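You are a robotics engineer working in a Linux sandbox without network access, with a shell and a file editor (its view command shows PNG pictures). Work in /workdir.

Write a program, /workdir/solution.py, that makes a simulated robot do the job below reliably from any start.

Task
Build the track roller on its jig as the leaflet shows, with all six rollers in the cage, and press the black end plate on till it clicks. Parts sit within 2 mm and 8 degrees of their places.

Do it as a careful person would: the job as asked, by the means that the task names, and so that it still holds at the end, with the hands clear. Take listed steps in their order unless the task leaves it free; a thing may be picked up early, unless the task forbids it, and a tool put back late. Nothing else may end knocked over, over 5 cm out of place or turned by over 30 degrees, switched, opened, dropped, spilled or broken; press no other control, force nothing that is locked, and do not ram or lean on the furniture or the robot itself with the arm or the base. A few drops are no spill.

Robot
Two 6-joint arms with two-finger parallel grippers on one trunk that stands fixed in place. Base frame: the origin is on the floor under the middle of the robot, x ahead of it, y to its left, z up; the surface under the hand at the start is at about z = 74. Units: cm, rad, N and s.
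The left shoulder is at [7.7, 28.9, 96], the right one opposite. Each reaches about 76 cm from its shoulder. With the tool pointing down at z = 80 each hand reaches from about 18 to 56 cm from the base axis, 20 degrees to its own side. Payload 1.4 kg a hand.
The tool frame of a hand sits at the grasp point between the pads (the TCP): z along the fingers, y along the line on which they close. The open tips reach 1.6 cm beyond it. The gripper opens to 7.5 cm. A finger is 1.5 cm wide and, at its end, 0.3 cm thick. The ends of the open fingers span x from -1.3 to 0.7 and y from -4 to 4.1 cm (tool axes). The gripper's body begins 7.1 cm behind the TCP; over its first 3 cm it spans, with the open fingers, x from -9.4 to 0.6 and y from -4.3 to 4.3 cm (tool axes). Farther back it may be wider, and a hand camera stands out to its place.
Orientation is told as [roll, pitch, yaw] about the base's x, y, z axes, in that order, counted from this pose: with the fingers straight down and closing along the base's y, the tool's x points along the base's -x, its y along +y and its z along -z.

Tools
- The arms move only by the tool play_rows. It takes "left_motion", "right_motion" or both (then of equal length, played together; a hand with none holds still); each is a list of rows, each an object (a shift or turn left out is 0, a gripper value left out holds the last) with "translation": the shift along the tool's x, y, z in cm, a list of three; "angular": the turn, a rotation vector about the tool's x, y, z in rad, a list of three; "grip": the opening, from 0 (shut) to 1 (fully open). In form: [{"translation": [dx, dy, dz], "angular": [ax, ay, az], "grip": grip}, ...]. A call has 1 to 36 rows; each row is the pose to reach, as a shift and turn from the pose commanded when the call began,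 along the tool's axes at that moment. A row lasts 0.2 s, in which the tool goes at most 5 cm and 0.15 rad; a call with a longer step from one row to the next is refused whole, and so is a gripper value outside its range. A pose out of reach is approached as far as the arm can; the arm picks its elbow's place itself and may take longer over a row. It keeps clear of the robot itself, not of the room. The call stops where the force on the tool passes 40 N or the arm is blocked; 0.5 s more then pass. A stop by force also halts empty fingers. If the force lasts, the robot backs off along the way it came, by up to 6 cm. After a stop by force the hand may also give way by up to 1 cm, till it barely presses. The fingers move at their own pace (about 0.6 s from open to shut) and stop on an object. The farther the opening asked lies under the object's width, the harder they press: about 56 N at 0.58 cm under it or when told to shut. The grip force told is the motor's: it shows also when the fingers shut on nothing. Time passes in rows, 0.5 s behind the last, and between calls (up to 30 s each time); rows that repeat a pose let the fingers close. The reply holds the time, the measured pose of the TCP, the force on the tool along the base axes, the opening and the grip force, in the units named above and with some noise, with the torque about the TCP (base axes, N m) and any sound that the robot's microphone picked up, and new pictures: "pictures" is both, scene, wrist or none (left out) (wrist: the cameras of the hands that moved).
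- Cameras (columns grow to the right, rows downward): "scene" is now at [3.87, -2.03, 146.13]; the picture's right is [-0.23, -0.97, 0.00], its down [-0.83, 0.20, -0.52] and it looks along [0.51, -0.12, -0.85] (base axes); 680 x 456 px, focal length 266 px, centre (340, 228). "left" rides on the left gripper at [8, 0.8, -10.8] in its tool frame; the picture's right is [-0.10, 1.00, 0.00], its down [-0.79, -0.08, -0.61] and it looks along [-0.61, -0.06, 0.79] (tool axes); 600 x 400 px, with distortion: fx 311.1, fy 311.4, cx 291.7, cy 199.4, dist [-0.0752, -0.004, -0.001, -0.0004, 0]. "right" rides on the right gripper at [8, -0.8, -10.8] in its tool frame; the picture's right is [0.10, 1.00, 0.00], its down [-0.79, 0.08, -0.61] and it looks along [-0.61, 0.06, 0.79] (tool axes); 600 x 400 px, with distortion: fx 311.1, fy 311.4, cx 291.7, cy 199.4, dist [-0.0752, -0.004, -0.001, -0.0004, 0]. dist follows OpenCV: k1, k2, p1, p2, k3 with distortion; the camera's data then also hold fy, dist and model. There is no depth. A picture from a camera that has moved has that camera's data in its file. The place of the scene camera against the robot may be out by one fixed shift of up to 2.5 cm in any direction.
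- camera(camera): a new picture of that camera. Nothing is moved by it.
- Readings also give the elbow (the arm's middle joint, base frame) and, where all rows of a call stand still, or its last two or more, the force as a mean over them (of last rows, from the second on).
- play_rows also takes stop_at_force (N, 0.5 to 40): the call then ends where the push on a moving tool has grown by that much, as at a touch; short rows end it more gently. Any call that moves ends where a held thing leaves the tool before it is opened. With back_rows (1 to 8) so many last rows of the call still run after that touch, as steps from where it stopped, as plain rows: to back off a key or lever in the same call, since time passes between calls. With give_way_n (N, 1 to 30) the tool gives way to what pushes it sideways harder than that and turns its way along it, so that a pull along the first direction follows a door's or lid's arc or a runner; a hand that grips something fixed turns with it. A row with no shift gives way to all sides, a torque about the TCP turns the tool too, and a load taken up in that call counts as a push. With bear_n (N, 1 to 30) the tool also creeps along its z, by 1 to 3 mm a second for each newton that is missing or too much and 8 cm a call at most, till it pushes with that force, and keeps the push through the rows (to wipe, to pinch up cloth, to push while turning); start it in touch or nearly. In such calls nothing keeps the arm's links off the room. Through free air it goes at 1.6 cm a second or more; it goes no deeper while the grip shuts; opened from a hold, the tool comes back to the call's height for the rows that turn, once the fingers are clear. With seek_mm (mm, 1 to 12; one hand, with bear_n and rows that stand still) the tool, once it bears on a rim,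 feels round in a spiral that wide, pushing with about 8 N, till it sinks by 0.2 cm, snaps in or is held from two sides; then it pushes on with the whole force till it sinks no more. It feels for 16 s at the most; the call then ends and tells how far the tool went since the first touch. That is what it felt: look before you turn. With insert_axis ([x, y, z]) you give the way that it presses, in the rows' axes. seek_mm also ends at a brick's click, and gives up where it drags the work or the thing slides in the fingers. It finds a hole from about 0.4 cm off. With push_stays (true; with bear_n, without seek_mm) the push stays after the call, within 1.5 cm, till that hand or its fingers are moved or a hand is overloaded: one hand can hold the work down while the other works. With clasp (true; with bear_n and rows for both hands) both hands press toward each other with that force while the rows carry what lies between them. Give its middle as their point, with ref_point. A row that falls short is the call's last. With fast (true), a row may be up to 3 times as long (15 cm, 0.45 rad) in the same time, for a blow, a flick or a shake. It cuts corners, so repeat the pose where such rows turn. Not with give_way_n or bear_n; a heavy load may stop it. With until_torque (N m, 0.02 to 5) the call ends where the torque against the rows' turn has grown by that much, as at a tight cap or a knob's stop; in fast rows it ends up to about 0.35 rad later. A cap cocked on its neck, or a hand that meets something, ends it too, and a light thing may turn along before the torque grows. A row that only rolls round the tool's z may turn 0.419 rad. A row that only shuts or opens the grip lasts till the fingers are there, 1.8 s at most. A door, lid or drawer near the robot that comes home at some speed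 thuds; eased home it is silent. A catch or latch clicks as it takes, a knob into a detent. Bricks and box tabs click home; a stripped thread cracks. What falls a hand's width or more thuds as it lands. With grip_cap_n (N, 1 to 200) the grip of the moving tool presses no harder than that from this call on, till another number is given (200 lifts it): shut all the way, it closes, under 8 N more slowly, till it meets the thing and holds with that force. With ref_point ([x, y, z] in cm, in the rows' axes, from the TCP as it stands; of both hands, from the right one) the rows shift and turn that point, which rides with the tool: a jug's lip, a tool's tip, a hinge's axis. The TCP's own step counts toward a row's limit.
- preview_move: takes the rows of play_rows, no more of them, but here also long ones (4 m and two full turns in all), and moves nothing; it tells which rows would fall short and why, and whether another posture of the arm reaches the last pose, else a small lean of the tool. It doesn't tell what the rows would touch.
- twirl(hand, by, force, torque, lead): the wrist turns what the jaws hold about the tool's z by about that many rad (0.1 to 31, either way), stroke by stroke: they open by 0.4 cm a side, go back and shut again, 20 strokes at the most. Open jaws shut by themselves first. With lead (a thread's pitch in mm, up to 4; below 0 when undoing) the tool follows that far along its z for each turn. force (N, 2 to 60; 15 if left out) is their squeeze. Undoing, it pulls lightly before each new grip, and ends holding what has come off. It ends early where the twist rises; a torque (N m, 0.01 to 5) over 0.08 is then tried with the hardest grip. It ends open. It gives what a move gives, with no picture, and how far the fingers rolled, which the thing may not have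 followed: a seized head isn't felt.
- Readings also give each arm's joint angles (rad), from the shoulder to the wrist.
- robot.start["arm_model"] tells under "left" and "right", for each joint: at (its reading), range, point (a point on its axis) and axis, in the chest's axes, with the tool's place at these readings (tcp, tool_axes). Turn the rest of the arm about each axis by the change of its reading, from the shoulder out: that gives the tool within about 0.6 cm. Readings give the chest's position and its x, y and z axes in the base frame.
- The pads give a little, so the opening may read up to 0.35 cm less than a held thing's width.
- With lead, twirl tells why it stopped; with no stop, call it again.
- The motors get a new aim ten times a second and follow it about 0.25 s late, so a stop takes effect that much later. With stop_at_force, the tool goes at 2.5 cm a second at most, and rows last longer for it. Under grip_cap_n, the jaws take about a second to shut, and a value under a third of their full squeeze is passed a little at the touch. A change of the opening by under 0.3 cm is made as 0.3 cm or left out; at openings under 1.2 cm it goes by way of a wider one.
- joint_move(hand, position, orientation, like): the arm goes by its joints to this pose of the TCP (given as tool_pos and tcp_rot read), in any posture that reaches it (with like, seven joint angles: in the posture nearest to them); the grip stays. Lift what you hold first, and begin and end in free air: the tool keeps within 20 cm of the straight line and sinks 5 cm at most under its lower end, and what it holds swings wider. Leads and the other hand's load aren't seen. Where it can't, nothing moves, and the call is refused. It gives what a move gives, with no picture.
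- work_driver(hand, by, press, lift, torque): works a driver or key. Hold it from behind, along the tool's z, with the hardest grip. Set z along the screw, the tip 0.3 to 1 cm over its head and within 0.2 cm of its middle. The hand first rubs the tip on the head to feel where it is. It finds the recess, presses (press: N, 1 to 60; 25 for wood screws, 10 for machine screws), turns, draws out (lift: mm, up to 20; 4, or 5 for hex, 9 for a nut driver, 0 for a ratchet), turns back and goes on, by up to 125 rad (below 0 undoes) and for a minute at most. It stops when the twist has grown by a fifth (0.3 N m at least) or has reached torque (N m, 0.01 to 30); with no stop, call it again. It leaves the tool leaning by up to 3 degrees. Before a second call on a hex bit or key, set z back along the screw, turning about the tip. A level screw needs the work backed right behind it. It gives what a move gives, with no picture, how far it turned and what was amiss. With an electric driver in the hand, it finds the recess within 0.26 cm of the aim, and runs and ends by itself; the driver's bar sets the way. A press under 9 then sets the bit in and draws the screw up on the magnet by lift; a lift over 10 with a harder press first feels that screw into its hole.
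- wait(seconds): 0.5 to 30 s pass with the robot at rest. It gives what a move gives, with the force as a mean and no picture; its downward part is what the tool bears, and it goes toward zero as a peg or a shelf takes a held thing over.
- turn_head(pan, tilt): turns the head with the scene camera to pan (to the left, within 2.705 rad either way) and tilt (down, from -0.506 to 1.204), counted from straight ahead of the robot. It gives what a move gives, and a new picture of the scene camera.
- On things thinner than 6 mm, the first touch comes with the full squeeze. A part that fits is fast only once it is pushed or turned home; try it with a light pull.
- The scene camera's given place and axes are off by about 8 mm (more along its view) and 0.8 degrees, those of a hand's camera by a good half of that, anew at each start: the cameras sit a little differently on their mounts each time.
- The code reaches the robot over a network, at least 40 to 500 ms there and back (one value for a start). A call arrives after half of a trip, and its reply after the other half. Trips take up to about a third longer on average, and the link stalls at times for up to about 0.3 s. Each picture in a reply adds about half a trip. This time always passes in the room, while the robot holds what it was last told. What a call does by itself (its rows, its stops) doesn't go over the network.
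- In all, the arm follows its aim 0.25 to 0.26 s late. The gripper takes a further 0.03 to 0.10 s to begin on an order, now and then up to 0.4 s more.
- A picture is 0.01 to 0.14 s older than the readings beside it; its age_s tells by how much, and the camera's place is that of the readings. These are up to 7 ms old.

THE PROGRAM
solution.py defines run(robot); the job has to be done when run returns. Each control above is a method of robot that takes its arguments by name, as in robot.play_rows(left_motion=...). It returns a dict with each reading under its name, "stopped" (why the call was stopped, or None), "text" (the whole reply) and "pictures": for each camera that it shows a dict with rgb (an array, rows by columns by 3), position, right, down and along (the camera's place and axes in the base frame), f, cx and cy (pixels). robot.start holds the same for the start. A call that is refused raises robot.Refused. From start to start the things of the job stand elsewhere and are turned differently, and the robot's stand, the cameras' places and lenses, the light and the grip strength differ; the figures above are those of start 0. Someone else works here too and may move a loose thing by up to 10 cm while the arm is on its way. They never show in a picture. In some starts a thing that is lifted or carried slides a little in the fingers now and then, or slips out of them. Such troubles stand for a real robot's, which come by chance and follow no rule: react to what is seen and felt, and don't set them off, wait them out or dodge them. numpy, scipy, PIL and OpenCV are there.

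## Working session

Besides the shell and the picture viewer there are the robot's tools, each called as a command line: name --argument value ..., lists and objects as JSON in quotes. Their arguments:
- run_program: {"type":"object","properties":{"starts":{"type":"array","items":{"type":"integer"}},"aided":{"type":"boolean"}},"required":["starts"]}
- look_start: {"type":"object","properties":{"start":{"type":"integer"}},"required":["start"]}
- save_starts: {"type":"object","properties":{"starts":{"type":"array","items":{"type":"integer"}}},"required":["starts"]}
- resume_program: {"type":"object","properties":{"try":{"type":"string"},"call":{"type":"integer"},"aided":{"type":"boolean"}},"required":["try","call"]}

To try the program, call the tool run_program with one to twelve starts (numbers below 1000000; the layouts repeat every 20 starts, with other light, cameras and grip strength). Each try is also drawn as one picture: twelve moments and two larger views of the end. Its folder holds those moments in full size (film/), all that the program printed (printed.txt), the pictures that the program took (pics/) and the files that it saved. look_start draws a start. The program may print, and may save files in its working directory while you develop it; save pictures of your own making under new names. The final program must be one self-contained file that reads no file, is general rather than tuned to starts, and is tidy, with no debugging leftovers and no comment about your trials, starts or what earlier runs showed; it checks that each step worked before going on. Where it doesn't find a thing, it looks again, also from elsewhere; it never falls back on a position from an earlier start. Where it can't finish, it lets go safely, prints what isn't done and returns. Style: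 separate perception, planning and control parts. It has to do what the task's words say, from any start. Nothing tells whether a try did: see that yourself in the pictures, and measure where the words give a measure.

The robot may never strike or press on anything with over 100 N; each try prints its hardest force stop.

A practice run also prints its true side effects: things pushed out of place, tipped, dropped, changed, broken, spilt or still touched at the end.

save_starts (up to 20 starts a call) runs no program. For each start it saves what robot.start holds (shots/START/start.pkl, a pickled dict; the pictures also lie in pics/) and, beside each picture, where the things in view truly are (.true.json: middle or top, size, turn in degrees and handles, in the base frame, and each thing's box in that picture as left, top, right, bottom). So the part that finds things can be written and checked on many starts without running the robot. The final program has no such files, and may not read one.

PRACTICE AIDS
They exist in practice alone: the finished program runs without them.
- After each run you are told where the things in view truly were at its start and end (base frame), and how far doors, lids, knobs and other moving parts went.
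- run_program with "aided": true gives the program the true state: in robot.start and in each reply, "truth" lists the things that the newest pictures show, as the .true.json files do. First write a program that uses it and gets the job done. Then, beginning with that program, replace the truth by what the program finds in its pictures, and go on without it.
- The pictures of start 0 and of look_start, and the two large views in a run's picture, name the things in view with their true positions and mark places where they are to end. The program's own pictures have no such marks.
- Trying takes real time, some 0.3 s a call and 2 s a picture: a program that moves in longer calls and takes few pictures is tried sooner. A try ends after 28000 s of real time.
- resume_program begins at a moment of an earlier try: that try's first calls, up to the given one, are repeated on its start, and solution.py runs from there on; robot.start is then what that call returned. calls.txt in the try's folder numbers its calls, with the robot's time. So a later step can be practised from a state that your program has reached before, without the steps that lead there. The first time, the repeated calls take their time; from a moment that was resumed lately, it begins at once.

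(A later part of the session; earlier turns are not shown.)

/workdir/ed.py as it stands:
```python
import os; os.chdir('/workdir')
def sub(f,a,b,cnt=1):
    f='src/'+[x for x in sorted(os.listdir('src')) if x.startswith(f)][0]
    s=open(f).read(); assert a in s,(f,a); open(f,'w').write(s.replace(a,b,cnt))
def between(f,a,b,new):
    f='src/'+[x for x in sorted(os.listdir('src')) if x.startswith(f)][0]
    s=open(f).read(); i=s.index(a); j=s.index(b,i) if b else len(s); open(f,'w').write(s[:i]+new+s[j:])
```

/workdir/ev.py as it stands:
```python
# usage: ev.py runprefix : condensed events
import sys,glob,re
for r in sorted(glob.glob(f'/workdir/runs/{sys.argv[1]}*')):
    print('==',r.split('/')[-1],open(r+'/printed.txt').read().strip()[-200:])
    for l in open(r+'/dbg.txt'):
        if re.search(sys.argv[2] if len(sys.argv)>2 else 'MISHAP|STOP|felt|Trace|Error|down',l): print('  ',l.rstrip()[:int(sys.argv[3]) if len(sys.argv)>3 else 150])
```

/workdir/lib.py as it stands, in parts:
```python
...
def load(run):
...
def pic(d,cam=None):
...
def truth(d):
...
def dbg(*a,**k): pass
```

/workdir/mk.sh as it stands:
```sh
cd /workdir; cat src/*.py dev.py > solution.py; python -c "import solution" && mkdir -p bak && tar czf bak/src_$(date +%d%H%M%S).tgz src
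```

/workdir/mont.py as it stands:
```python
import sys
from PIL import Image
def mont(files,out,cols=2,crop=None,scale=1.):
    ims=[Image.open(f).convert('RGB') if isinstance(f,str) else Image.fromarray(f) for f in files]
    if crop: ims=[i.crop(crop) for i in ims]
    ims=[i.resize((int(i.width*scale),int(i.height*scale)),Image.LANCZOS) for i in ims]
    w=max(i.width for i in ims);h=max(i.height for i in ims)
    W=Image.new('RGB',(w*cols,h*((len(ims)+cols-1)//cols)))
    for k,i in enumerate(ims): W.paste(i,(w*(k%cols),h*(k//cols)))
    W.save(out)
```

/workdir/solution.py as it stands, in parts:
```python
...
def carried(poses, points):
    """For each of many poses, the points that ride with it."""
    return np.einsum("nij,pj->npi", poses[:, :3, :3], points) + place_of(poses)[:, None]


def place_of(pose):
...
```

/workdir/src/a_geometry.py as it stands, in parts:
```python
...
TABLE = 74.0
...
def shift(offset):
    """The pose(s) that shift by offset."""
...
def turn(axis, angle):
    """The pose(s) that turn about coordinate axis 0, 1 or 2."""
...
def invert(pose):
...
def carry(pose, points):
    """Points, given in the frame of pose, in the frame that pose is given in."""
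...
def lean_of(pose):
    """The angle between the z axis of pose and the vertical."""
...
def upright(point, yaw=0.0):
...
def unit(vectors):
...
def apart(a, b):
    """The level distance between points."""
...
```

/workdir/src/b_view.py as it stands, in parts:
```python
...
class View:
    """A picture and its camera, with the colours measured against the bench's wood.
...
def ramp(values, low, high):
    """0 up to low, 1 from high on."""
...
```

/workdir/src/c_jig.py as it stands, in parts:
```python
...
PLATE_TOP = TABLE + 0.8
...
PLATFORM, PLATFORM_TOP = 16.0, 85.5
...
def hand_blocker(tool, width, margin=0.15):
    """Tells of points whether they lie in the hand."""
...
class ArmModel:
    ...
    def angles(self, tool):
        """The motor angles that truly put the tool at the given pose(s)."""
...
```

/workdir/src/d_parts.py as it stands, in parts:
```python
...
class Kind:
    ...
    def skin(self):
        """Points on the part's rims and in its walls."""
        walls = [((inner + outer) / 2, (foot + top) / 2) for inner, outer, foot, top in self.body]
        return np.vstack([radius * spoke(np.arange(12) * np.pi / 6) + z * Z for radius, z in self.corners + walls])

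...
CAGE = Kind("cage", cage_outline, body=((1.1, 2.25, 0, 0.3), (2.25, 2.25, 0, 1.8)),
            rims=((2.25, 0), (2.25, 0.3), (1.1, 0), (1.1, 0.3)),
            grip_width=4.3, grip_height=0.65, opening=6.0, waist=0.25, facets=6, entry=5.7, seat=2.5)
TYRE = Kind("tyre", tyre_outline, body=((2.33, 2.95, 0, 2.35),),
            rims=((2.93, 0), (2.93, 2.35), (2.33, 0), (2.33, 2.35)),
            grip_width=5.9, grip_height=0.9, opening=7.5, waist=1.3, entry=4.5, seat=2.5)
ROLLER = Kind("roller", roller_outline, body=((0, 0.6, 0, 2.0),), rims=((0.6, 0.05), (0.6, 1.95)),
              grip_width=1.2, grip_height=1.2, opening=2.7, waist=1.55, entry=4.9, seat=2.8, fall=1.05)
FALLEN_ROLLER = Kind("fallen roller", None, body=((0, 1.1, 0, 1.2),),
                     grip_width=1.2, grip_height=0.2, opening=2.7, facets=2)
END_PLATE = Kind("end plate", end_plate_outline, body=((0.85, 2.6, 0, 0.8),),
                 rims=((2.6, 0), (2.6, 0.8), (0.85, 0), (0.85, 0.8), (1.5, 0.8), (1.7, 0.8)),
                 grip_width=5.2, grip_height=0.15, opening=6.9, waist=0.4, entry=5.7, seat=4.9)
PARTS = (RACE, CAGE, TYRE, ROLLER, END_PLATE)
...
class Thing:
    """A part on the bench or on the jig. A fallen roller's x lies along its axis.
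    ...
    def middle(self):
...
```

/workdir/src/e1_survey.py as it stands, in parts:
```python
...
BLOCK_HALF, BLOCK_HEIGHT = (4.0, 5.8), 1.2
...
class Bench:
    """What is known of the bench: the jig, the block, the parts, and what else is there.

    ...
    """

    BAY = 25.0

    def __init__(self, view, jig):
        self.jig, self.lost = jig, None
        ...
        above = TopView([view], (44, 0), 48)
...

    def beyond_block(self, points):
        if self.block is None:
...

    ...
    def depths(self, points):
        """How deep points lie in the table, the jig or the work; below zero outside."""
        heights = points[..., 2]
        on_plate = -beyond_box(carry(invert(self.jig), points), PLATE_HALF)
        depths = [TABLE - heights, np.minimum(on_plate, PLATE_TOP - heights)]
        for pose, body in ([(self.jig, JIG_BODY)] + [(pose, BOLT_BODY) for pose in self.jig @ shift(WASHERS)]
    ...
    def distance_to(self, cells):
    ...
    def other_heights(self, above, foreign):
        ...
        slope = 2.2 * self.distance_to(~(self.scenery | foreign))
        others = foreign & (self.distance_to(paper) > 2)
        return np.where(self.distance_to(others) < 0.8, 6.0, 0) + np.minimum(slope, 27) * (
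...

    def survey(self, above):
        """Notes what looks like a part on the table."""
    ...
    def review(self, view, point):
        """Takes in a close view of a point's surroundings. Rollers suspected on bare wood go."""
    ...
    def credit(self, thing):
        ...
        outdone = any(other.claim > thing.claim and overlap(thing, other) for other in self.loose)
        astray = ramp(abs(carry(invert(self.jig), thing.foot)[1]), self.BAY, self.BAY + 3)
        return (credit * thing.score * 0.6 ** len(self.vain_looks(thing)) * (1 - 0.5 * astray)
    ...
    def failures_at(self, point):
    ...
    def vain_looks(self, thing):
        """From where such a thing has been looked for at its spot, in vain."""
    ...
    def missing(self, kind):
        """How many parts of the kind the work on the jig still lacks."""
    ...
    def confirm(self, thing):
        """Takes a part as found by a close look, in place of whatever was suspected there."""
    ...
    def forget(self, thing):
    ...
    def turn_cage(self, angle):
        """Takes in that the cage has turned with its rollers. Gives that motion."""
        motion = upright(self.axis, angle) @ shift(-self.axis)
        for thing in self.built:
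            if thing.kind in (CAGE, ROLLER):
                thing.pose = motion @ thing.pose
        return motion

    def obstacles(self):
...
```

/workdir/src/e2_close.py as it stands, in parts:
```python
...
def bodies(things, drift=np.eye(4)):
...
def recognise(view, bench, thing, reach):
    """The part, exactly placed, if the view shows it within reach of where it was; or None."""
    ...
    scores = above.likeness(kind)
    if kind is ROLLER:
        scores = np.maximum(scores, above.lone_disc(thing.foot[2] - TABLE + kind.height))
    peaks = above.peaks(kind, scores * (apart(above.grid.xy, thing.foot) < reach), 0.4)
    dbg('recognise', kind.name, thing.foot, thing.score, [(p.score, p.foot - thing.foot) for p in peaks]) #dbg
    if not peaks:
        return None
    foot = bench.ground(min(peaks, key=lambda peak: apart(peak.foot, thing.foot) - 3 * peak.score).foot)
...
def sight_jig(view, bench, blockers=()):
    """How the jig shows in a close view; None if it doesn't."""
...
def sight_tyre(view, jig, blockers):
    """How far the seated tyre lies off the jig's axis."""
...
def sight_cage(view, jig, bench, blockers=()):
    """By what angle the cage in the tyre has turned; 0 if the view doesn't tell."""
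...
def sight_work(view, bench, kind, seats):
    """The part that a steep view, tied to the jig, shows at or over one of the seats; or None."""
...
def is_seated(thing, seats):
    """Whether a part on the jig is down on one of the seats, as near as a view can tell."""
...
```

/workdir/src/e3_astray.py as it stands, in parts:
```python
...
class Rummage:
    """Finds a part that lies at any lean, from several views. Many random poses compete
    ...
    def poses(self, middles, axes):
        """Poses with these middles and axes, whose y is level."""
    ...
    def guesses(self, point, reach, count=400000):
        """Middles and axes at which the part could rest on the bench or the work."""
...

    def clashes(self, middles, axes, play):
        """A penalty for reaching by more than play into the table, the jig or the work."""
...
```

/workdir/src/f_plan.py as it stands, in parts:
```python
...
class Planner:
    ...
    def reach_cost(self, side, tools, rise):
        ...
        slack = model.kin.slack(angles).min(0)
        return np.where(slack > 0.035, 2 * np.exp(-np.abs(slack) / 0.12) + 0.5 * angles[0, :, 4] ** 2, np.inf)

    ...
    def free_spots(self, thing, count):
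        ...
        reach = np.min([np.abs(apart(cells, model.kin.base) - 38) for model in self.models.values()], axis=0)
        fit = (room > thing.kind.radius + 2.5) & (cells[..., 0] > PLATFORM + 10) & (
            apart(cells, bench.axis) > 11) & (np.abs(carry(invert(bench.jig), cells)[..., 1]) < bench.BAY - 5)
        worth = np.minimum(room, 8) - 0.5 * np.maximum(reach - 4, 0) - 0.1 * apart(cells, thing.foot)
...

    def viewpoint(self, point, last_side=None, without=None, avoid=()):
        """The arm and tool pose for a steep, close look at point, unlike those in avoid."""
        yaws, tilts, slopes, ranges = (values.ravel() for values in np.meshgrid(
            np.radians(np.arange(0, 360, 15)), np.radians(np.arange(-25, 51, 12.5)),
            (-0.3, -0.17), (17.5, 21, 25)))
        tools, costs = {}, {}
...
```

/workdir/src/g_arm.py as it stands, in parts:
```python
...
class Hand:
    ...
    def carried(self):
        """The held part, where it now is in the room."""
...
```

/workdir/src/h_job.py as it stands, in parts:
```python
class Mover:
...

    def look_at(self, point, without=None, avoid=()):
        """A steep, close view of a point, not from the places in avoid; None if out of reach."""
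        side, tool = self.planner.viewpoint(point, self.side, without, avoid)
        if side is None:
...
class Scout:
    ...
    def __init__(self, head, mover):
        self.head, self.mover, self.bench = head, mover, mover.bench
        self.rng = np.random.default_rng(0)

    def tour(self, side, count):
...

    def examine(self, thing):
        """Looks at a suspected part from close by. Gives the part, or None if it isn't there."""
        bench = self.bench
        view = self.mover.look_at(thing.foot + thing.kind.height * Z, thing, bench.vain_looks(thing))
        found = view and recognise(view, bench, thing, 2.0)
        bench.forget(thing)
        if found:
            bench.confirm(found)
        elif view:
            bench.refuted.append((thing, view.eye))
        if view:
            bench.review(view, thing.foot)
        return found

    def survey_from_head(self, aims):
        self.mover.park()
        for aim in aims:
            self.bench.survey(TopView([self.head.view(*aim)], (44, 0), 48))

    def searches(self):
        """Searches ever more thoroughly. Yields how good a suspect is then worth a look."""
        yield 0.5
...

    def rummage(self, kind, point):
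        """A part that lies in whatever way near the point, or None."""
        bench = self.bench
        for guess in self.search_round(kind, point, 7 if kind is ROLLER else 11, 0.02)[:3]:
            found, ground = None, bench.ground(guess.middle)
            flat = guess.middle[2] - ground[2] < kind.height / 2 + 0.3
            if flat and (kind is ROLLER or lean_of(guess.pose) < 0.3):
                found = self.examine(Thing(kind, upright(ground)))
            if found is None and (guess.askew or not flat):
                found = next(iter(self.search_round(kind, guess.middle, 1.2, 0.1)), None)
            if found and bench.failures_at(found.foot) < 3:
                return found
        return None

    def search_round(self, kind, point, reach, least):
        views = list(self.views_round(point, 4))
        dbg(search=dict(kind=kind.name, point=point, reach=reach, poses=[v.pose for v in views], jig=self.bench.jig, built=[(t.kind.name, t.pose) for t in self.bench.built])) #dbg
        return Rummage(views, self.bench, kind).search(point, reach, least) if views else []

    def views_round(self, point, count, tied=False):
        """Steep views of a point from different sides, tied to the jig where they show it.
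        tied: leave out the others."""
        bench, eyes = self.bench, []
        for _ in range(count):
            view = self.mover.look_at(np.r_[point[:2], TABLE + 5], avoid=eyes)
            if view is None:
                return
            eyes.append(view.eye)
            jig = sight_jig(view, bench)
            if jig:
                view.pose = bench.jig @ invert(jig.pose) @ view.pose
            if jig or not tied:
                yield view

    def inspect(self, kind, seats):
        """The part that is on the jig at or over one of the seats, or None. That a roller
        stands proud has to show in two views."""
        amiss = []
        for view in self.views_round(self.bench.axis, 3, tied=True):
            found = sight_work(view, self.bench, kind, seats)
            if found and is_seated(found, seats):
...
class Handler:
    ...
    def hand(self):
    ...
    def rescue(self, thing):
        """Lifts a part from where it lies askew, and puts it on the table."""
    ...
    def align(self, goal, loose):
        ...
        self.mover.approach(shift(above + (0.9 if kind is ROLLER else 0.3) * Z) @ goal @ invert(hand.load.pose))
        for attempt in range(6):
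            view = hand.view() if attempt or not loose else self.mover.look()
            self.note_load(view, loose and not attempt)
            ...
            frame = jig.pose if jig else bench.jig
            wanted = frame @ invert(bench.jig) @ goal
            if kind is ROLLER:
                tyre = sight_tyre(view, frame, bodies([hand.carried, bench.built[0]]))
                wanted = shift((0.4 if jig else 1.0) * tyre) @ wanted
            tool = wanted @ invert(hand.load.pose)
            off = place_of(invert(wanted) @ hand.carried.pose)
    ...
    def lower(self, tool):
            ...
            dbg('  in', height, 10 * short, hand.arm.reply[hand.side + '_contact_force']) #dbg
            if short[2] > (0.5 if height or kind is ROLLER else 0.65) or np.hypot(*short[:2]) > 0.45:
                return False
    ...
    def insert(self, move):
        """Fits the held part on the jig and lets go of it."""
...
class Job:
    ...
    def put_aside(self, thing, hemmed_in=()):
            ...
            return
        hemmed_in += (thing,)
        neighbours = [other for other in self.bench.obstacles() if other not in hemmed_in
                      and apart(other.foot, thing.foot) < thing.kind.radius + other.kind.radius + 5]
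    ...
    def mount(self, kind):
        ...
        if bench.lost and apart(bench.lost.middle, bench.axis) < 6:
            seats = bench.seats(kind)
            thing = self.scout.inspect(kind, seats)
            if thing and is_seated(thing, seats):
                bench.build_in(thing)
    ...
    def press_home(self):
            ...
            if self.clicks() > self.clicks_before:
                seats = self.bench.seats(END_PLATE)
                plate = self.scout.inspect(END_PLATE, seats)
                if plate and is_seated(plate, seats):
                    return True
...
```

```bash
cd /workdir && cat > /tmp/p2.py <<'E'
import sys; sys.path.insert(0,'/workdir')
from ed import *
sub('e1','''        """Takes in that the cage has turned with its rollers. Gives that motion."""
        motion = upright(self.axis, angle) @ shift(-self.axis)
        for thing in self.built:
            if thing.kind in (CAGE, ROLLER):
                thing.pose = motion @ thing.pose
        return motion
''','''        """Takes in that the cage has turned, and its rollers with it."""
        for thing in self.built:
            if thing.kind in (CAGE, ROLLER):
                thing.pose = upright(self.axis, angle) @ shift(-self.axis) @ thing.pose
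''')
sub('e1','''        """How deep points lie in the table, the jig or the work; below zero outside."""''','''        """How deep points lie in the table, the block, the jig or the work; below zero outside."""''')
sub('e1','''        depths = [TABLE - heights, np.minimum(on_plate, PLATE_TOP - heights)]''','''        depths = [TABLE - heights, np.minimum(on_plate, PLATE_TOP - heights),
                  np.minimum(-self.beyond_block(points), TABLE + BLOCK_HEIGHT - heights)]''')
between('e1','''        others = foreign & (self.distance_to(paper) > 2)''','''    def survey(self, above)''','''        leaflets = self.distance_to(paper) <= 2
        others = (self.distance_to(foreign & ~leaflets) < 0.8) | (self.beyond_bay(cells) > 3)
        return np.maximum(6.5 * others, np.minimum(slope, 27) * (leaflets & (foreign | self.scenery)))

''')
sub('e1','''    def beyond_block(self, points):''','''    def beyond_bay(self, points):
        """How far points lie beyond the tape lines that mark off this job's part of the bench."""
        return np.abs(carry(invert(self.jig), points)[..., 1]) - 25

    def beyond_block(self, points):''')
sub('e1','''    BAY = 25.0

''','')
sub('e1','ramp(abs(carry(invert(self.jig), thing.foot)[1]), self.BAY, self.BAY + 3)','ramp(self.beyond_bay(thing.foot), 0, 3)')
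sub('f_','''        fit = (room > thing.kind.radius + 2.5) & (cells[..., 0] > PLATFORM + 10) & (
            apart(cells, bench.axis) > 11) & (np.abs(carry(invert(bench.jig), cells)[..., 1]) < bench.BAY - 5)''','''        fit = ((room > thing.kind.radius + 2.5) & (cells[..., 0] > PLATFORM + 10)
               & (apart(cells, bench.axis) > 11) & (bench.beyond_bay(cells) < -5))''')
sub('d_','''        walls = [((inner + outer) / 2, (foot + top) / 2) for inner, outer, foot, top in self.body]''','''        walls = [((inner + outer) / 2, z) for inner, outer, foot, top in self.body for z in np.linspace(foot, top, 3)]''')
# search
between('e3','    def clashes(',None,'''    def penalties(self, middles, axes, play):
        """For reaching into the bench or the work by more than play, for touching nothing, and
        for lying where something has been found before."""
        depths = self.bench.depths(carried(self.poses(middles, axes), self.kind.skin)).max(1)
        return (0.5 * np.maximum(depths - play, 0) + 0.2 * np.maximum(-depths - play - 0.2, 0)
                + self.taken(middles))

    def taken(self, middles):
        return sum((apart(middles, thing.middle) < self.kind.radius for thing in self.found), np.zeros(len(middles)))

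    def best(self, point, reach):
        """The likeliest thing within reach of the point, apart from those found before."""
        middles, axes = self.guesses(point, reach)
        scale = np.sqrt(max(self.kind.radius, 1.2) / 2.6)
        for count, blur, step in self.ROUNDS:
            edges = [ndimage.gaussian_filter(field, scale * blur) * max(scale * blur, 1) ** 0.7 for field in self.edges]
            scores, play = self.scores(middles, axes, edges), 0.15 + 1.7 * step
            best = np.argsort(self.taken(middles) - scores)[:4 * count]
            scores[best] -= self.penalties(middles[best], axes[best], play)
            best = best[np.argsort(-scores[best])[:count]]
            middles, axes, scores = middles[best], axes[best], scores[best]
            for _ in range(16):
                moved = middles + step * scale * self.rng.normal(size=middles.shape)
                turned = unit(axes + 0.5 * step / scale * self.rng.normal(size=axes.shape))
                trials = self.scores(moved, turned, edges)
                trials[trials > scores] -= self.penalties(moved[trials > scores], turned[trials > scores], play)
                better = trials > scores
                middles[better], axes[better], scores[better] = moved[better], turned[better], trials[better]
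        if self.kind in (TYRE, ROLLER):
            axes *= np.sign(axes[:, 2:])
        thing = Thing(self.kind, self.poses(middles, axes)[scores.argmax()], float(scores.max()))
        dbg('rummage', self.kind.name, thing.score, thing.middle - self.bench.axis, np.degrees(lean_of(thing.pose))) #dbg
        self.found.append(thing)
        return thing
''')
sub('e3','''        self.rng = np.random.default_rng(0)
        self.edges, self.off_colours = [], []''','''        self.rng = np.random.default_rng(0)
        self.edges, self.off_colours, self.found = [], [], []''')
# planning
sub('f_','''        return np.where(slack > 0.035, 2 * np.exp(-np.abs(slack) / 0.12) + 0.5 * angles[0, :, 4] ** 2, np.inf)''','''        contorted = 0.5 * angles[0, :, 4] ** 2 + 5 * ramp(-angles[0, :, 1], 0.35, 0.55) * ramp(angles[0, :, 2], 1.9, 2.15)
        return np.where(slack > 0.035, 2 * np.exp(-np.abs(slack) / 0.12) + contorted, np.inf)''')
sub('f_','''    def viewpoint(self, point, last_side=None, without=None, avoid=()):
        """The arm and tool pose for a steep, close look at point, unlike those in avoid."""''','''    def viewpoint(self, point, reach, last_side=None, without=None, avoid=()):
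        """The arm and tool pose for a steep, close look at what is within reach of a point, not
        from the places in avoid."""''')
sub('f_','(-0.3, -0.17), (17.5, 21, 25)))','(-0.3, -0.17), max(17.5, 2.2 * reach) + np.array([0, 3.5, 7.5])))')
# control
sub('h_','''    def look_at(self, point, without=None, avoid=()):''','''    def look_at(self, point, reach=0.0, without=None, avoid=()):''')
sub('h_','self.planner.viewpoint(point, self.side, without, avoid)','self.planner.viewpoint(point, reach, self.side, without, avoid)')
between('h_','    def examine(','    def survey_from_head','''    def examine(self, thing):
        """Looks at a suspected part from close by. Gives the part, or None if it isn't there.
        One that couldn't be taken may only seem to stand upright."""
        bench = self.bench
        view = self.mover.look_at(thing.foot + thing.kind.height * Z, without=thing, avoid=bench.vain_looks(thing))
        bench.forget(thing)
        if view is None:
            return None
        found = recognise(view, bench, thing, 2.0)
        if found and found.kind is not FALLEN_ROLLER and bench.failures_at(found.foot) > 1:
            closer = self.pinpoint(found)
            if closer and lean_of(closer.pose) > 0.3:
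                return closer
        if found:
            bench.confirm(found)
        else:
            bench.refuted.append((thing, view.eye))
        bench.review(view, thing.foot)
        return found

''')
between('h_','    def rummage(','# =====','''    def rummage(self, kind, point):
        """A part that lies in whatever way near the point, or None."""
        bench, reach = self.bench, 7 if kind is ROLLER else 11
        search = self.search_round(kind, point, reach)
        for _ in range(4 if search else 0):
            guess, found = search.best(point, reach), None
            if guess.score < 0.03:
                break
            ground = bench.ground(guess.middle)
            flat = guess.middle[2] - ground[2] < kind.height / 2 + 0.3
            if flat and (kind is ROLLER or lean_of(guess.pose) < 0.3):
                found = self.examine(Thing(kind, upright(ground)))
            if found is None and (kind is ROLLER or guess.askew or not flat):
                found = self.pinpoint(guess)
            if found and bench.failures_at(found.foot) < 3:
                return found
        return None

    def pinpoint(self, guess):
        """The part that close views from all round show about where the guess has it, or None."""
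        search = self.search_round(guess.kind, guess.middle, 1.2)
        found = search and search.best(guess.middle, 1.2)
        return found if found and found.score > 0.1 else None

    def search_round(self, kind, point, reach):
        views = list(self.views_round(point, 4, reach))
        dbg(search=dict(kind=kind.name, point=point, reach=reach, poses=[v.pose for v in views], jig=self.bench.jig, block=self.bench.block, built=[(t.kind.name, t.pose) for t in self.bench.built])) #dbg
        return Rummage(views, self.bench, kind) if views else None

    def views_round(self, point, count, reach=0.0, tied=False):
        """Steep views of a point from different sides, tied to the jig where they show it.
        tied: leave out the others."""
        bench, eyes = self.bench, []
        for _ in range(count):
            view = self.mover.look_at(np.r_[point[:2], TABLE + 5], reach, avoid=eyes)
            if view is None:
                return
            eyes.append(view.eye)
            jig = sight_jig(view, bench)
            if jig:
                view.pose = bench.jig @ invert(jig.pose) @ view.pose
                if not bench.missing(TYRE):
                    bench.turn_cage(sight_cage(view, bench.jig, bench))
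            if jig or not tied:
                yield view

    def inspect(self, kind):
        """The part that is on the jig at or over one of its seats, or None. That a roller
        stands proud has to show in two views."""
        amiss = []
        for view in self.views_round(self.bench.axis, 3, tied=True):
            seats = self.bench.seats(kind)
            found = sight_work(view, self.bench, kind, seats)
            if found and is_seated(found, seats):
                return found
            amiss += [found] if found else []
        twice = [thing for thing in amiss if sum(apart(thing.foot, other.foot) < 0.4 for other in amiss) > 1]
        return next(iter(twice if kind is ROLLER else amiss), None)

    def recount(self):
        """Looks at all rollers again, and strikes out those not seen to be seated."""
        doubtful = [thing for thing in self.bench.built if thing.kind is ROLLER]
        for view in self.views_round(self.bench.axis, 3, tied=True):
            for roller in list(doubtful):
                found = sight_work(view, self.bench, ROLLER, [roller.pose])
                if found and is_seated(found, [roller.pose]):
                    doubtful.remove(roller)
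            if not doubtful:
                break
        self.bench.built = [thing for thing in self.bench.built if thing not in doubtful]
        self.bench.lost = next(iter(doubtful), None)

''')
sub('h_','''            seats = bench.seats(kind)
            thing = self.scout.inspect(kind, seats)
            if thing and is_seated(thing, seats):''','''            thing = self.scout.inspect(kind)
            if thing and is_seated(thing, bench.seats(kind)):''')
sub('h_','''                seats = self.bench.seats(END_PLATE)
                plate = self.scout.inspect(END_PLATE, seats)
                if plate and is_seated(plate, seats):''','''                plate = self.scout.inspect(END_PLATE)
                if plate and is_seated(plate, self.bench.seats(END_PLATE)):''')
sub('h_','''        for attempt in range(6):
            view = hand.view() if attempt or not loose''','''        turned = 0.0
        for attempt in range(6):
            view = hand.view() if attempt or not loose''')
sub('h_','''            wanted = frame @ invert(bench.jig) @ goal
            if kind is ROLLER:
                tyre = sight_tyre(view, frame, bodies([hand.carried, bench.built[0]]))
                wanted = shift((0.4 if jig else 1.0) * tyre) @ wanted
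''','''            if kind is ROLLER:
                turned = sight_cage(view, frame, bench, bodies([hand.carried])) or turned
                tyre = sight_tyre(view, frame, bodies([hand.carried, bench.built[0]]))
                frame = shift((0.4 if jig else 1.0) * tyre) @ frame
            wanted = frame @ turn(2, turned) @ invert(bench.jig) @ goal
''')
sub('h_','''            if short[2] > (0.5 if height or kind is ROLLER else 0.65) or np.hypot(*short[:2]) > 0.45:''','''            allowed = 0.5 if height else 0.28 if kind is ROLLER else 0.65
            if short[2] > allowed or np.hypot(*short[:2]) > 0.45:''')
sub('h_','''        hemmed_in += (thing,)
''','''        if thing.kind is FALLEN_ROLLER and not self.bench.failures_at(thing.foot) % 2:
            self.bench.forget(thing)
            self.handler.rescue(Thing(ROLLER, thing.pose @ shift([-1.0, 0, ROLLER.radius]) @ turn(1, np.pi / 2)))
            return
        hemmed_in += (thing,)
''')
E
python /tmp/p2.py; grep -n "BAY" src/*.py; cat > t52.py <<'E'
# rerun logged searches with the present Rummage: t52.py run [n ...]
from lib import *
NAMES={'inner race':'flanged inner race','cage':'brass cage','tyre':'steel tyre','roller':'bearing roller','end plate':'black end plate'}
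KIND={k.name:k for k in PARTS}
def cases(pat,ns=None):
    for r in sorted(glob.glob(f'/workdir/runs/{pat}*')):
        L=load(r); b=[t for d in L if 'truth' in d for t in truth(d) if t['name']=='roller block'][0]
        for i,d in enumerate(L):
            if 'search' in d and (not ns or d['n'] in ns):
                S=d['search']; ds=[e for e in L[:i+1] if 'pose' in e and e['pictures']][-len(S['poses']):]
                yield r[-3:],d['n'],S,ds,b
def job(c):
    r,n,S,ds,b=c; kind=KIND[S['kind']]; B=Bench.__new__(Bench); B.jig=S['jig']; B.built=[Thing(KIND[k],p) for k,p in S['built']]
    Bk=upright(np.r_[b['centre'][:2],74],np.radians(b['yaw']+90)); to=B.jig@invert(Bk@shift([1.5,13.5,0])); B.block=S.get('block',to@Bk)
    vs=[]
    for d,p in zip(ds,S['poses']):
        v=View(pic(d),d['pose'],[hand_blocker(d['tool'],d['width']+0.1)]); v.unblocked; v.pose=p; vs.append(v)
    T=[(carry(to,t['centre']),t['tilt']) for d in ds for t in truth(d) if t['name']==NAMES[kind.name]] or [(0*Z,0)]
    R=Rummage(vs,B,kind); out=[]; t=time.time()
    for k in range(1 if S['reach']<2 else int(os.environ.get('K',2))):
        o=R.best(S['point'],S['reach']); e,tt=min([(np.linalg.norm(o.middle-p),tt) for p,tt in T])
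        out.append('%.2f %s e%.1f t%.0f/%d'%(o.score,np.round(o.middle-B.axis,1),e,np.degrees(lean_of(o.pose)),tt))
        if e<0.5: break
    return f"{r} {n} {kind.name} {S['reach']} {time.time()-t:.0f}s "+' | '.join(out)
import os
if __name__=='__main__':
    from multiprocessing import Pool
    with Pool() as p:
        for l in p.imap(job,list(cases(sys.argv[1],[int(a) for a in sys.argv[2:]]))): print(l,flush=True)
E
python - <<'E'
import sys; sys.path.insert(0,'/workdir')
from lib import *
L=load('027_start245'); print([t for d in L[:120] if 'truth' in d for t in truth(d) if t['name'] in('roller block',)][0]); print([d for d in L if 'search' in d][0]['search']['jig'])
E
```

```text
{'name': 'roller block', 'centre': [42.3, -10.0, 74.6], 'size': [8.0, 11.6, 1.2], 'yaw': -90.0, 'tilt': 0, 'foot_top_z': [74.0, 75.2]}
[[ 1.     0.008  0.    43.859]
 [-0.008  1.     0.     1.404]
 [ 0.     0.     1.    74.   ]
 [ 0.     0.     0.     1.   ]]
```

```bash
cd /workdir && (timeout 570 python t52.py 027_start24[569] 2>&1 | cut -c1-200)
```

```text
245 114 inner race 11 60s 0.20 [ 7.3 -1.3  2. ] e11.6 t2/138 | 0.07 [-0.1  0.1  2.4] e8.6 t0/138
245 670 inner race 11 60s 0.22 [ 7.3 -1.3  2. ] e11.6 t2/138 | 0.07 [-0.   0.   2.4] e8.6 t0/138
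246 115 inner race 11 31s 0.28 [1.4 0.3 4.9] e0.0 t39/39
246 131 inner race 1.2 28s 0.30 [1.3 0.3 4.8] e0.1 t40/39
246 226 cage 11 25s 0.33 [7.6 3.4 0.9] e0.2 t178/180
246 242 cage 1.2 21s 0.51 [7.5 3.4 0.8] e0.1 t179/180
249 139 inner race 11 53s 0.05 [-8.8 -1.6  1.7] e0.6 t123/119 | 0.04 [ 0.1 -0.1  3.6] e9.6 t3/119
249 162 inner race 1.2 25s 0.14 [-9.2 -1.1  1.4] e0.2 t119/119
249 265 cage 11 20s 0.06 [-3.8 -8.3  1.9] e0.3 t26/23
249 282 cage 1.2 20s 0.30 [-3.7 -8.5  1.9] e0.2 t17/23
249 378 tyre 11 18s 0.27 [ 0.6 -0.9  4.2] e0.2 t31/31
249 396 tyre 1.2 16s 0.32 [ 0.6 -0.9  4.2] e0.2 t30/31
249 545 roller 7 40s 0.07 [ 0.1 -0.1  5.8] e2.5 t89/0 | 0.06 [3.3 4.  1.7] e5.4 t58/0
249 565 roller 1.2 20s 0.07 [3.4 4.5 1.6] e5.8 t75/0
249 582 roller 1.2 19s 0.06 [-0.   0.5  5.8] e2.8 t89/0
249 604 roller 1.2 17s 0.06 [-3.8 -4.4  2.2] e5.4 t29/90
249 648 roller 7 39s 0.07 [3.3 4.  1.9] e5.4 t57/0 | 0.07 [-3.4 -4.1  2.3] e5.8 t7/90
249 669 roller 1.2 21s 0.13 [-3.5 -4.1  2.2] e5.7 t2/90
249 920 roller 7 23s 0.14 [-1.8 -3.2  1.5] e0.1 t81/90
249 941 roller 1.2 22s 0.16 [-1.8 -3.1  1.3] e0.1 t89/90
249 1078 end plate 11 23s 0.34 [-0.8 -0.2  5.8] e0.2 t14/17
249 1095 end plate 1.2 15s 0.36 [-0.8 -0.2  5.8] e0.1 t14/17
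```

```bash
cd /workdir && python - <<'E'
import sys; sys.path.insert(0,'/workdir')
from ed import *
sub('a_','np.einsum("nij,pj->npi", poses[:, :3, :3], points) + place_of(poses)[:, None]','points @ poses[:, :3, :3].swapaxes(1, 2) + place_of(poses)[:, None]')
E
sh mk.sh; python -m pyflakes solution.py 2>/dev/null | head
```

```text
(no output)
```

run_program --starts '[144,112,113,117]' --aided true

```text
start 144: the program ran to its end; ended at 1392 s after 513 calls; force stops 0; side effects: none; picture: runs/028_start144/film.png
truly, at the start (base frame, cm): flanged inner race middle [44.1, -28.2, 75.8], turned -156.0 degrees; brass cage middle [42.4, 4.7, 74.9], turned 153.0 degrees; steel tyre middle [33.3, 3.6, 75.2], turned 74.0 degrees; bearing roller middle [51.2, -17.0, 75.0], turned 131.0 degrees; bearing roller middle [32.1, -27.1, 75.0], turned -135.0 degrees; bearing roller middle [50.4, -0.2, 75.0], turned 174.0 degrees; bearing roller middle [46.1, -20.5, 75.0], turned 173.0 degrees; bearing roller middle [24.6, 0.2, 75.0], turned -124.0 degrees; black end plate middle [45.3, -13.0, 74.4], turned -12.0 degrees; green steel type middle [34.9, -35.3, 77.0], turned -90.0 degrees; roller block middle [32.3, -20.0, 74.6], turned -90.0 degrees; purple steel type middle [39.7, -35.3, 77.0], turned -90.0 degrees; red steel type middle [34.9, -39.7, 77.0], turned 0.0 degrees; type block middle [37.3, -37.5, 75.1], turned -90.0 degrees; white steel type middle [39.7, -39.7, 77.0], turned -180.0 degrees; blue hose plug middle [32.9, 26.4, 74.7], turned -180.0 degrees
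truly, at the end (base frame, cm): flanged inner race middle [33.8, -6.5, 77.8], turned -115.0 degrees; brass cage middle [33.8, -6.5, 77.4], turned 151.0 degrees; steel tyre middle [33.8, -6.5, 77.7], turned 58.0 degrees; bearing roller middle [32.4, -7.4, 77.8], turned 14.0 degrees; bearing roller middle [32.3, -5.7, 77.8], turned -10.0 degrees; bearing roller middle [33.8, -4.9, 77.8], turned -136.0 degrees; bearing roller middle [33.8, -8.2, 77.8], turned 174.0 degrees; bearing roller middle [35.3, -5.6, 77.8], turned -88.0 degrees; bearing roller middle [35.2, -7.3, 77.8], turned 125.0 degrees; black end plate middle [33.8, -6.5, 79.3], turned 8.0 degrees; red hose plug middle [28.4, 41.9, 74.7], turned -180.0 degrees; red steel type middle [34.9, -39.7, 77.0], turned 0.0 degrees; green steel type middle [34.9, -35.3, 77.0], turned -90.0 degrees; white steel type middle [39.7, -39.7, 77.0], turned -180.0 degrees; green hose plug middle [23.9, 28.9, 74.7], turned -180.0 degrees; type block middle [37.3, -37.5, 75.1], turned -90.0 degrees
The track roller is built.

start 112: the program ran to its end; ended at 1326 s after 465 calls; force stops 0; side effects: none; picture: runs/028_start112/film.png
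truly, at the start (base frame, cm): flanged inner race middle [23.1, 27.4, 75.8], turned 24.0 degrees; brass cage middle [33.5, 21.0, 74.9], turned 107.0 degrees; steel tyre middle [33.4, 32.8, 75.2], turned 135.0 degrees; bearing roller middle [23.1, 18.5, 75.0], turned -96.0 degrees; bearing roller middle [38.7, 19.8, 75.0], turned 130.0 degrees; bearing roller middle [42.8, 9.7, 75.0], turned 101.0 degrees; bearing roller middle [41.2, 1.6, 75.0], turned 1.0 degrees; bearing roller middle [35.6, 11.8, 75.8], turned 55.0 degrees; bearing roller middle [46.3, -0.3, 75.0], turned -100.0 degrees; black end plate middle [18.7, -2.0, 74.4], turned -68.0 degrees; roller block middle [32.3, -5.0, 74.6], turned -90.0 degrees; blue hose plug middle [32.9, 41.4, 74.7], turned -180.0 degrees; green hose plug middle [23.9, 43.9, 74.7], turned -180.0 degrees; green steel type middle [34.9, -20.3, 77.0], turned -90.0 degrees; purple steel type middle [39.7, -20.3, 77.0], turned -90.0 degrees; red steel type middle [34.9, -24.7, 77.0], turned 0.0 degrees
truly, at the end (base frame, cm): flanged inner race middle [33.8, 8.5, 77.8], turned -95.0 degrees; steel tyre middle [33.9, 8.6, 77.7], turned 145.0 degrees; black end plate middle [33.8, 8.5, 79.3], turned 172.0 degrees; green hose plug middle [23.9, 43.9, 74.7], turned -180.0 degrees; blue steel type middle [34.9, -51.3, 77.0], turned 0.0 degrees; red hose plug middle [28.4, 56.9, 74.7], turned -180.0 degrees; orange steel type middle [34.9, -55.7, 77.0], turned -90.0 degrees; blue hose plug middle [32.9, 41.4, 74.7], turned -180.0 degrees; yellow steel type middle [39.7, -51.3, 77.0], turned -90.0 degrees; type block middle [37.3, -53.5, 75.1], turned -90.0 degrees; yellow hose plug middle [37.4, 54.9, 74.7], turned -180.0 degrees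; brass wedge middle [45.8, -43.0, 77.2], turned -90.0 degrees; red steel type middle [34.9, -24.7, 77.0], turned 0.0 degrees; wedge block middle [45.8, -43.0, 75.2], turned -90.0 degrees; white steel type middle [39.7, -24.7, 77.0], turned -180.0 degrees; green steel type middle [34.9, -20.3, 77.0], turned -90.0 degrees
The track roller is built.

start 113: the program ran to its end; ended at 1260 s after 497 calls; force stops 0; side effects: none; picture: runs/028_start113/film.png
truly, at the start (base frame, cm): flanged inner race middle [20.7, -12.2, 75.8], turned 69.0 degrees; brass cage middle [43.7, 21.0, 74.9], turned 18.0 degrees; steel tyre middle [41.3, 30.7, 75.2], turned 60.0 degrees; bearing roller middle [47.4, 12.3, 75.0], turned 94.0 degrees; bearing roller middle [48.9, -12.8, 75.0], turned 150.0 degrees; bearing roller middle [26.2, 4.8, 75.0], turned -75.0 degrees; bearing roller middle [33.8, 21.9, 75.0], turned -161.0 degrees; bearing roller middle [29.2, 16.5, 75.0], turned 178.0 degrees; bearing roller middle [40.1, 8.4, 74.6], turned 89.0 degrees; black end plate middle [45.0, -5.4, 74.4], turned -149.0 degrees; blue hose plug middle [32.9, 41.4, 74.7], turned -180.0 degrees; roller block middle [32.3, -5.0, 74.6], turned -90.0 degrees; green steel type middle [34.9, -20.3, 77.0], turned -90.0 degrees; green hose plug middle [23.9, 43.9, 74.7], turned -180.0 degrees; purple steel type middle [39.7, -20.3, 77.0], turned -90.0 degrees; red steel type middle [34.9, -24.7, 77.0], turned 0.0 degrees
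truly, at the end (base frame, cm): flanged inner race middle [33.8, 8.5, 77.8], turned -51.0 degrees; steel tyre middle [33.9, 8.5, 77.7], turned 40.0 degrees; black end plate middle [33.8, 8.5, 79.3], turned -139.0 degrees; green hose plug middle [23.9, 43.9, 74.7], turned -180.0 degrees; blue steel type middle [34.9, -51.3, 77.0], turned 0.0 degrees; red hose plug middle [28.4, 56.9, 74.7], turned -180.0 degrees; blue hose plug middle [32.9, 41.4, 74.7], turned -180.0 degrees; orange steel type middle [34.9, -55.7, 77.0], turned -90.0 degrees; yellow steel type middle [39.7, -51.3, 77.0], turned -90.0 degrees; type block middle [37.3, -53.5, 75.1], turned -90.0 degrees; yellow hose plug middle [37.4, 54.9, 74.7], turned -180.0 degrees; brass wedge middle [45.8, -43.0, 77.2], turned -90.0 degrees; red steel type middle [34.9, -24.7, 77.0], turned 0.0 degrees; wedge block middle [45.8, -43.0, 75.2], turned -90.0 degrees; white steel type middle [39.7, -24.7, 77.0], turned -180.0 degrees; green steel type middle [34.9, -20.3, 77.0], turned -90.0 degrees
The track roller is built.

start 117: the program ran to its end; ended at 1238 s after 479 calls; force stops 0; side effects: none; picture: runs/028_start117/film.png
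truly, at the start (base frame, cm): flanged inner race middle [45.9, 18.7, 75.8], turned -10.0 degrees; brass cage middle [40.5, -13.8, 74.9], turned -120.0 degrees; steel tyre middle [57.4, 10.8, 75.2], turned -57.0 degrees; bearing roller middle [33.2, -9.8, 75.0], turned 89.0 degrees; bearing roller middle [45.7, -20.5, 75.0], turned -162.0 degrees; bearing roller middle [53.6, -13.4, 75.0], turned -125.0 degrees; bearing roller middle [37.0, 11.1, 75.0], turned 168.0 degrees; bearing roller middle [33.9, 3.9, 75.0], turned 67.0 degrees; bearing roller middle [33.7, -0.9, 75.0], turned -76.0 degrees; black end plate middle [28.7, 7.0, 74.4], turned -75.0 degrees; blue hose plug middle [18.8, 27.8, 74.7], turned -135.0 degrees; leaflet middle [61.1, 30.6, 87.3], turned -41.0 degrees; roller block middle [51.1, -5.4, 74.6], turned -45.0 degrees; green steel type middle [63.8, -14.4, 77.0], turned -45.0 degrees
truly, at the end (base frame, cm): flanged inner race middle [42.6, 5.2, 77.8], turned -60.0 degrees; steel tyre middle [42.7, 5.1, 77.7], turned -78.0 degrees; black end plate middle [42.6, 5.2, 79.3], turned 23.0 degrees; hose chart middle [27.0, 65.9, 87.3], turned -45.0 degrees; blue hose plug middle [18.8, 27.8, 74.7], turned -135.0 degrees
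The track roller is built.
```

```bash
cd /workdir; python ev.py 028 'MISHAP|STOP|rummage|RESCUE|unload|Trace|down'; python t50.py 028; grep -h turned runs/028*/dbg.txt | awk '{s=($3>0.62&&$4>0.6); n++; k+=s; if(s && ($5>2||$5<-2)) print} END{print n,k}' | tail -20; cat src/*.py dev.py dev_drop.py > solution.py
```

```text
== 028_start112 The track roller is built.
   82   down [44.0 27.2 74.0] [-0.3 -0.8 0.5]
== 028_start113 The track roller is built.
   80   down [44.0 6.4 74.0] [1.6 -1.1 -0.2]
   314 MISHAP the roller is no longer there
== 028_start117 The track roller is built.
== 028_start144 The track roller is built.
   346 MISHAP the left arm was stopped: out of reach
028_start112 l0 -0.6/1+ | l0 0.9/1+ | l0 -0.8/1+ | l0 1.9/6+ | l0 -0.2/1+ | l8 0.7/0+
028_start113 l0 -0.5/0+ | l0 1.5/1+ | l0 -1.0/-0+ | l0 0.6/2+ | r0 1.1/1+ | l-12 1.5/1+
028_start117 l0 -0.2/2+ | l0 0.5/0+ | r15 8.5/8^f2 0.4/0+ | r-12 3.4/1f-7 2.8/3f-7+ | l0 1.1/1+ | l8 0.5/0+
028_start144 r0 -0.0/1+ | r0 0.1/2+ | r0 0.3/0+ | r0 1.0/0+ | r-12 -0.3/1+ | l-33 -0.0/1+
109 95
```

run_program --starts '[240,245,246,255]' --aided true

```text
start 240: the program ran to its end; ended at 3267 s after 1064 calls; force stops 0; side effects: none; picture: runs/029_start240/film.png
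truly, at the start (base frame, cm): flanged inner race middle [52.4, 16.5, 75.8], turned -125.0 degrees; brass cage middle [50.9, -0.3, 74.9], turned -179.0 degrees; steel tyre middle [56.6, -10.3, 75.2], turned 2.0 degrees; bearing roller middle [33.3, -2.2, 75.0], turned -107.0 degrees; bearing roller middle [56.3, 5.4, 75.0], turned 36.0 degrees; bearing roller middle [41.4, 8.9, 75.0], turned -5.0 degrees; bearing roller middle [26.9, -22.4, 75.0], turned -19.0 degrees; bearing roller middle [35.5, -10.6, 75.0], turned -127.0 degrees; black end plate middle [54.2, -20.5, 74.4], turned 48.0 degrees; roller block middle [42.3, -20.0, 74.6], turned -90.0 degrees; red hose plug middle [38.4, 41.9, 74.7], turned -180.0 degrees; green hose plug middle [33.9, 28.9, 74.7], turned -180.0 degrees; green steel type middle [44.9, -35.3, 77.0], turned -90.0 degrees; yellow hose plug middle [47.4, 39.9, 74.7], turned -180.0 degrees; purple steel type middle [49.7, -35.3, 77.0], turned -90.0 degrees; red steel type middle [44.9, -39.7, 77.0], turned 0.0 degrees
truly, at the end (base frame, cm): flanged inner race middle [43.8, -6.5, 77.8], turned -147.0 degrees; steel tyre middle [43.8, -6.4, 77.7], turned -72.0 degrees; bearing roller middle [42.4, -5.6, 77.8], turned 51.0 degrees; bearing roller middle [43.8, -8.2, 77.8], turned 64.0 degrees; black end plate middle [43.8, -6.5, 79.3], turned -155.0 degrees; red hose plug middle [38.4, 41.9, 74.7], turned -180.0 degrees; red steel type middle [44.9, -39.7, 77.0], turned 0.0 degrees; green steel type middle [44.9, -35.3, 77.0], turned -90.0 degrees; green hose plug middle [33.9, 28.9, 74.7], turned -180.0 degrees; type block middle [47.3, -37.5, 75.1], turned -90.0 degrees; white steel type middle [49.7, -39.7, 77.0], turned -180.0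 degrees; blue steel type middle [44.9, -66.3, 77.0], turned 0.0 degrees; purple steel type middle [49.7, -35.3, 77.0], turned -90.0 degrees; yellow hose plug middle [47.4, 39.9, 74.7], turned -180.0 degrees; orange steel type middle [44.9, -70.7, 77.0], turned -90.0 degrees; yellow steel type middle [49.7, -66.3, 77.0], turned -90.0 degrees
The track roller is built.

start 245: the program ran to its end; ended at 7061 s after 2221 calls; force stops 0; side effects: none; picture: runs/029_start245/film.png
truly, at the start (base frame, cm): flanged inner race middle [29.8, 15.5, 75.8], turned 60.0 degrees; brass cage middle [51.2, 12.9, 74.9], turned 57.0 degrees; steel tyre middle [39.9, 27.2, 75.2], turned -58.0 degrees; bearing roller middle [26.6, -2.7, 75.0], turned 120.0 degrees; bearing roller middle [26.1, 7.1, 75.0], turned -175.0 degrees; bearing roller middle [59.1, -4.8, 75.0], turned 134.0 degrees; bearing roller middle [57.8, -10.6, 75.0], turned -77.0 degrees; bearing roller middle [50.5, -4.8, 75.0], turned -139.0 degrees; bearing roller middle [41.1, 17.6, 75.0], turned 157.0 degrees; black end plate middle [51.0, 2.3, 74.4], turned 7.0 degrees; green hose plug middle [33.9, 38.9, 74.7], turned -180.0 degrees; red steel type middle [44.9, -29.7, 77.0], turned 0.0 degrees; blue hose plug middle [42.9, 36.4, 74.7], turned -180.0 degrees; green steel type middle [44.9, -25.3, 77.0], turned -90.0 degrees; blue steel type middle [44.9, -56.3, 77.0], turned 0.0 degrees; white steel type middle [49.7, -29.7, 77.0], turned -180.0 degrees
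truly, at the end (base frame, cm): flanged inner race middle [43.8, 3.5, 77.8], turned 23.0 degrees; brass cage middle [43.8, 3.5, 77.4], turned 119.0 degrees; steel tyre middle [44.6, 11.3, 75.6], turned 34.0 degrees; bearing roller middle [44.7, 5.0, 77.8], turned 149.0 degrees; bearing roller middle [42.8, 2.0, 77.8], turned 125.0 degrees; bearing roller middle [45.6, 0.9, 75.8], turned -69.0 degrees; bearing roller middle [44.6, 2.0, 77.8], turned -47.0 degrees; bearing roller middle [42.9, 5.1, 77.8], turned 107.0 degrees; bearing roller middle [42.0, 3.6, 77.8], turned -84.0 degrees; black end plate middle [51.0, 2.3, 74.4], turned 7.0 degrees; green hose plug middle [33.9, 38.9, 74.7], turned -180.0 degrees; red hose plug middle [38.4, 51.9, 74.7], turned -180.0 degrees; blue steel type middle [44.9, -56.3, 77.0], turned 0.0 degrees; orange steel type middle [44.9, -60.7, 77.0], turned -90.0 degrees; blue hose plug middle [42.9, 36.4, 74.7], turned -180.0 degrees; yellow hose plug middle [47.4, 49.9, 74.7], turned -180.0 degrees
Not done: no roller is to be found; not fitted: 1 x roller, 1 x end plate.

start 246: the program ran to its end; ended at 1968 s after 710 calls; force stops 0; side effects: none; picture: runs/029_start246/film.png
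truly, at the start (base frame, cm): flanged inner race middle [34.2, 4.7, 75.8], turned -136.0 degrees; brass cage middle [19.9, 2.6, 74.9], turned 46.0 degrees; steel tyre middle [41.7, -15.4, 75.2], turned -160.0 degrees; bearing roller middle [40.6, -25.0, 75.0], turned -15.0 degrees; bearing roller middle [23.6, -37.0, 75.0], turned -79.0 degrees; bearing roller middle [41.4, 2.9, 75.0], turned -12.0 degrees; bearing roller middle [48.6, 1.1, 75.0], turned -42.0 degrees; bearing roller middle [21.7, -21.5, 75.0], turned 40.0 degrees; bearing roller middle [41.5, -34.1, 75.0], turned -81.0 degrees; black end plate middle [47.4, -23.7, 74.4], turned 98.0 degrees; green steel type middle [34.9, -40.3, 77.0], turned -90.0 degrees; roller block middle [32.3, -25.0, 74.6], turned -90.0 degrees; red hose plug middle [28.4, 36.9, 74.7], turned -180.0 degrees; red steel type middle [34.9, -44.7, 77.0], turned 0.0 degrees; purple steel type middle [39.7, -40.3, 77.0], turned -90.0 degrees; yellow hose plug middle [37.4, 34.9, 74.7], turned -180.0 degrees
truly, at the end (base frame, cm): flanged inner race middle [33.8, -11.5, 77.8], turned -167.0 degrees; steel tyre middle [33.9, -11.5, 77.7], turned 155.0 degrees; black end plate middle [33.8, -11.5, 79.3], turned 138.0 degrees; red steel type middle [34.9, -44.7, 77.0], turned 0.0 degrees; green steel type middle [34.9, -40.3, 77.0], turned -90.0 degrees; red hose plug middle [28.4, 36.9, 74.7], turned -180.0 degrees; white steel type middle [39.7, -44.7, 77.0], turned -180.0 degrees; type block middle [37.3, -42.5, 75.1], turned -90.0 degrees; purple steel type middle [39.7, -40.3, 77.0], turned -90.0 degrees; yellow hose plug middle [37.4, 34.9, 74.7], turned -180.0 degrees; green hose plug middle [23.9, 23.9, 74.7],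 turned -180.0 degrees; roller block middle [32.3, -25.0, 74.6], turned -90.0 degrees; blue steel type middle [34.9, -71.3, 77.0], turned 0.0 degrees; brass wedge middle [45.8, -63.0, 77.2], turned -90.0 degrees; yellow steel type middle [39.7, -71.3, 77.0], turned -90.0 degrees; wedge block middle [45.8, -63.0, 75.2], turned -90.0 degrees
The track roller is built.

start 255: the program ran to its end; ended at 4649 s after 1404 calls; force stops 0; side effects: none; picture: runs/029_start255/film.png
truly, at the start (base frame, cm): flanged inner race middle [31.8, 4.1, 75.8], turned -149.0 degrees; brass cage middle [30.9, 35.7, 74.9], turned 47.0 degrees; steel tyre middle [46.5, 24.4, 75.2], turned 59.0 degrees; bearing roller middle [56.3, -3.5, 75.0], turned -5.0 degrees; bearing roller middle [32.6, -11.4, 75.0], turned -136.0 degrees; bearing roller middle [38.0, 1.7, 75.0], turned 34.0 degrees; bearing roller middle [51.6, 17.5, 75.0], turned 53.0 degrees; bearing roller middle [34.4, 11.1, 75.0], turned 114.0 degrees; bearing roller middle [55.2, 2.8, 75.0], turned -111.0 degrees; black end plate middle [54.4, 10.6, 74.4], turned -43.0 degrees; roller block middle [42.3, -5.0, 74.6], turned -90.0 degrees; green steel type middle [44.9, -20.3, 77.0], turned -90.0 degrees; red steel type middle [44.9, -24.7, 77.0], turned 0.0 degrees; purple steel type middle [49.7, -20.3, 77.0], turned -90.0 degrees; type block middle [47.3, -22.5, 75.1], turned -90.0 degrees; green hose plug middle [33.9, 43.9, 74.7], turned -180.0 degrees
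truly, at the end (base frame, cm): flanged inner race middle [43.8, 8.5, 77.8], turned 166.0 degrees; steel tyre middle [43.7, 8.5, 77.7], turned 79.0 degrees; black end plate middle [43.8, 8.5, 79.3], turned -96.0 degrees; green hose plug middle [33.9, 43.9, 74.7], turned -180.0 degrees; red hose plug middle [38.4, 56.9, 74.7], turned -180.0 degrees; blue hose plug middle [42.9, 41.4, 74.7], turned -180.0 degrees; blue steel type middle [44.9, -51.3, 77.0], turned 0.0 degrees; orange steel type middle [44.9, -55.7, 77.0], turned -90.0 degrees; yellow hose plug middle [47.4, 54.9, 74.7], turned -180.0 degrees; type block middle [47.3, -53.5, 75.1], turned -90.0 degrees; yellow steel type middle [49.7, -51.3, 77.0], turned -90.0 degrees; red steel type middle [44.9, -24.7, 77.0], turned 0.0 degrees
The track roller is built.
```

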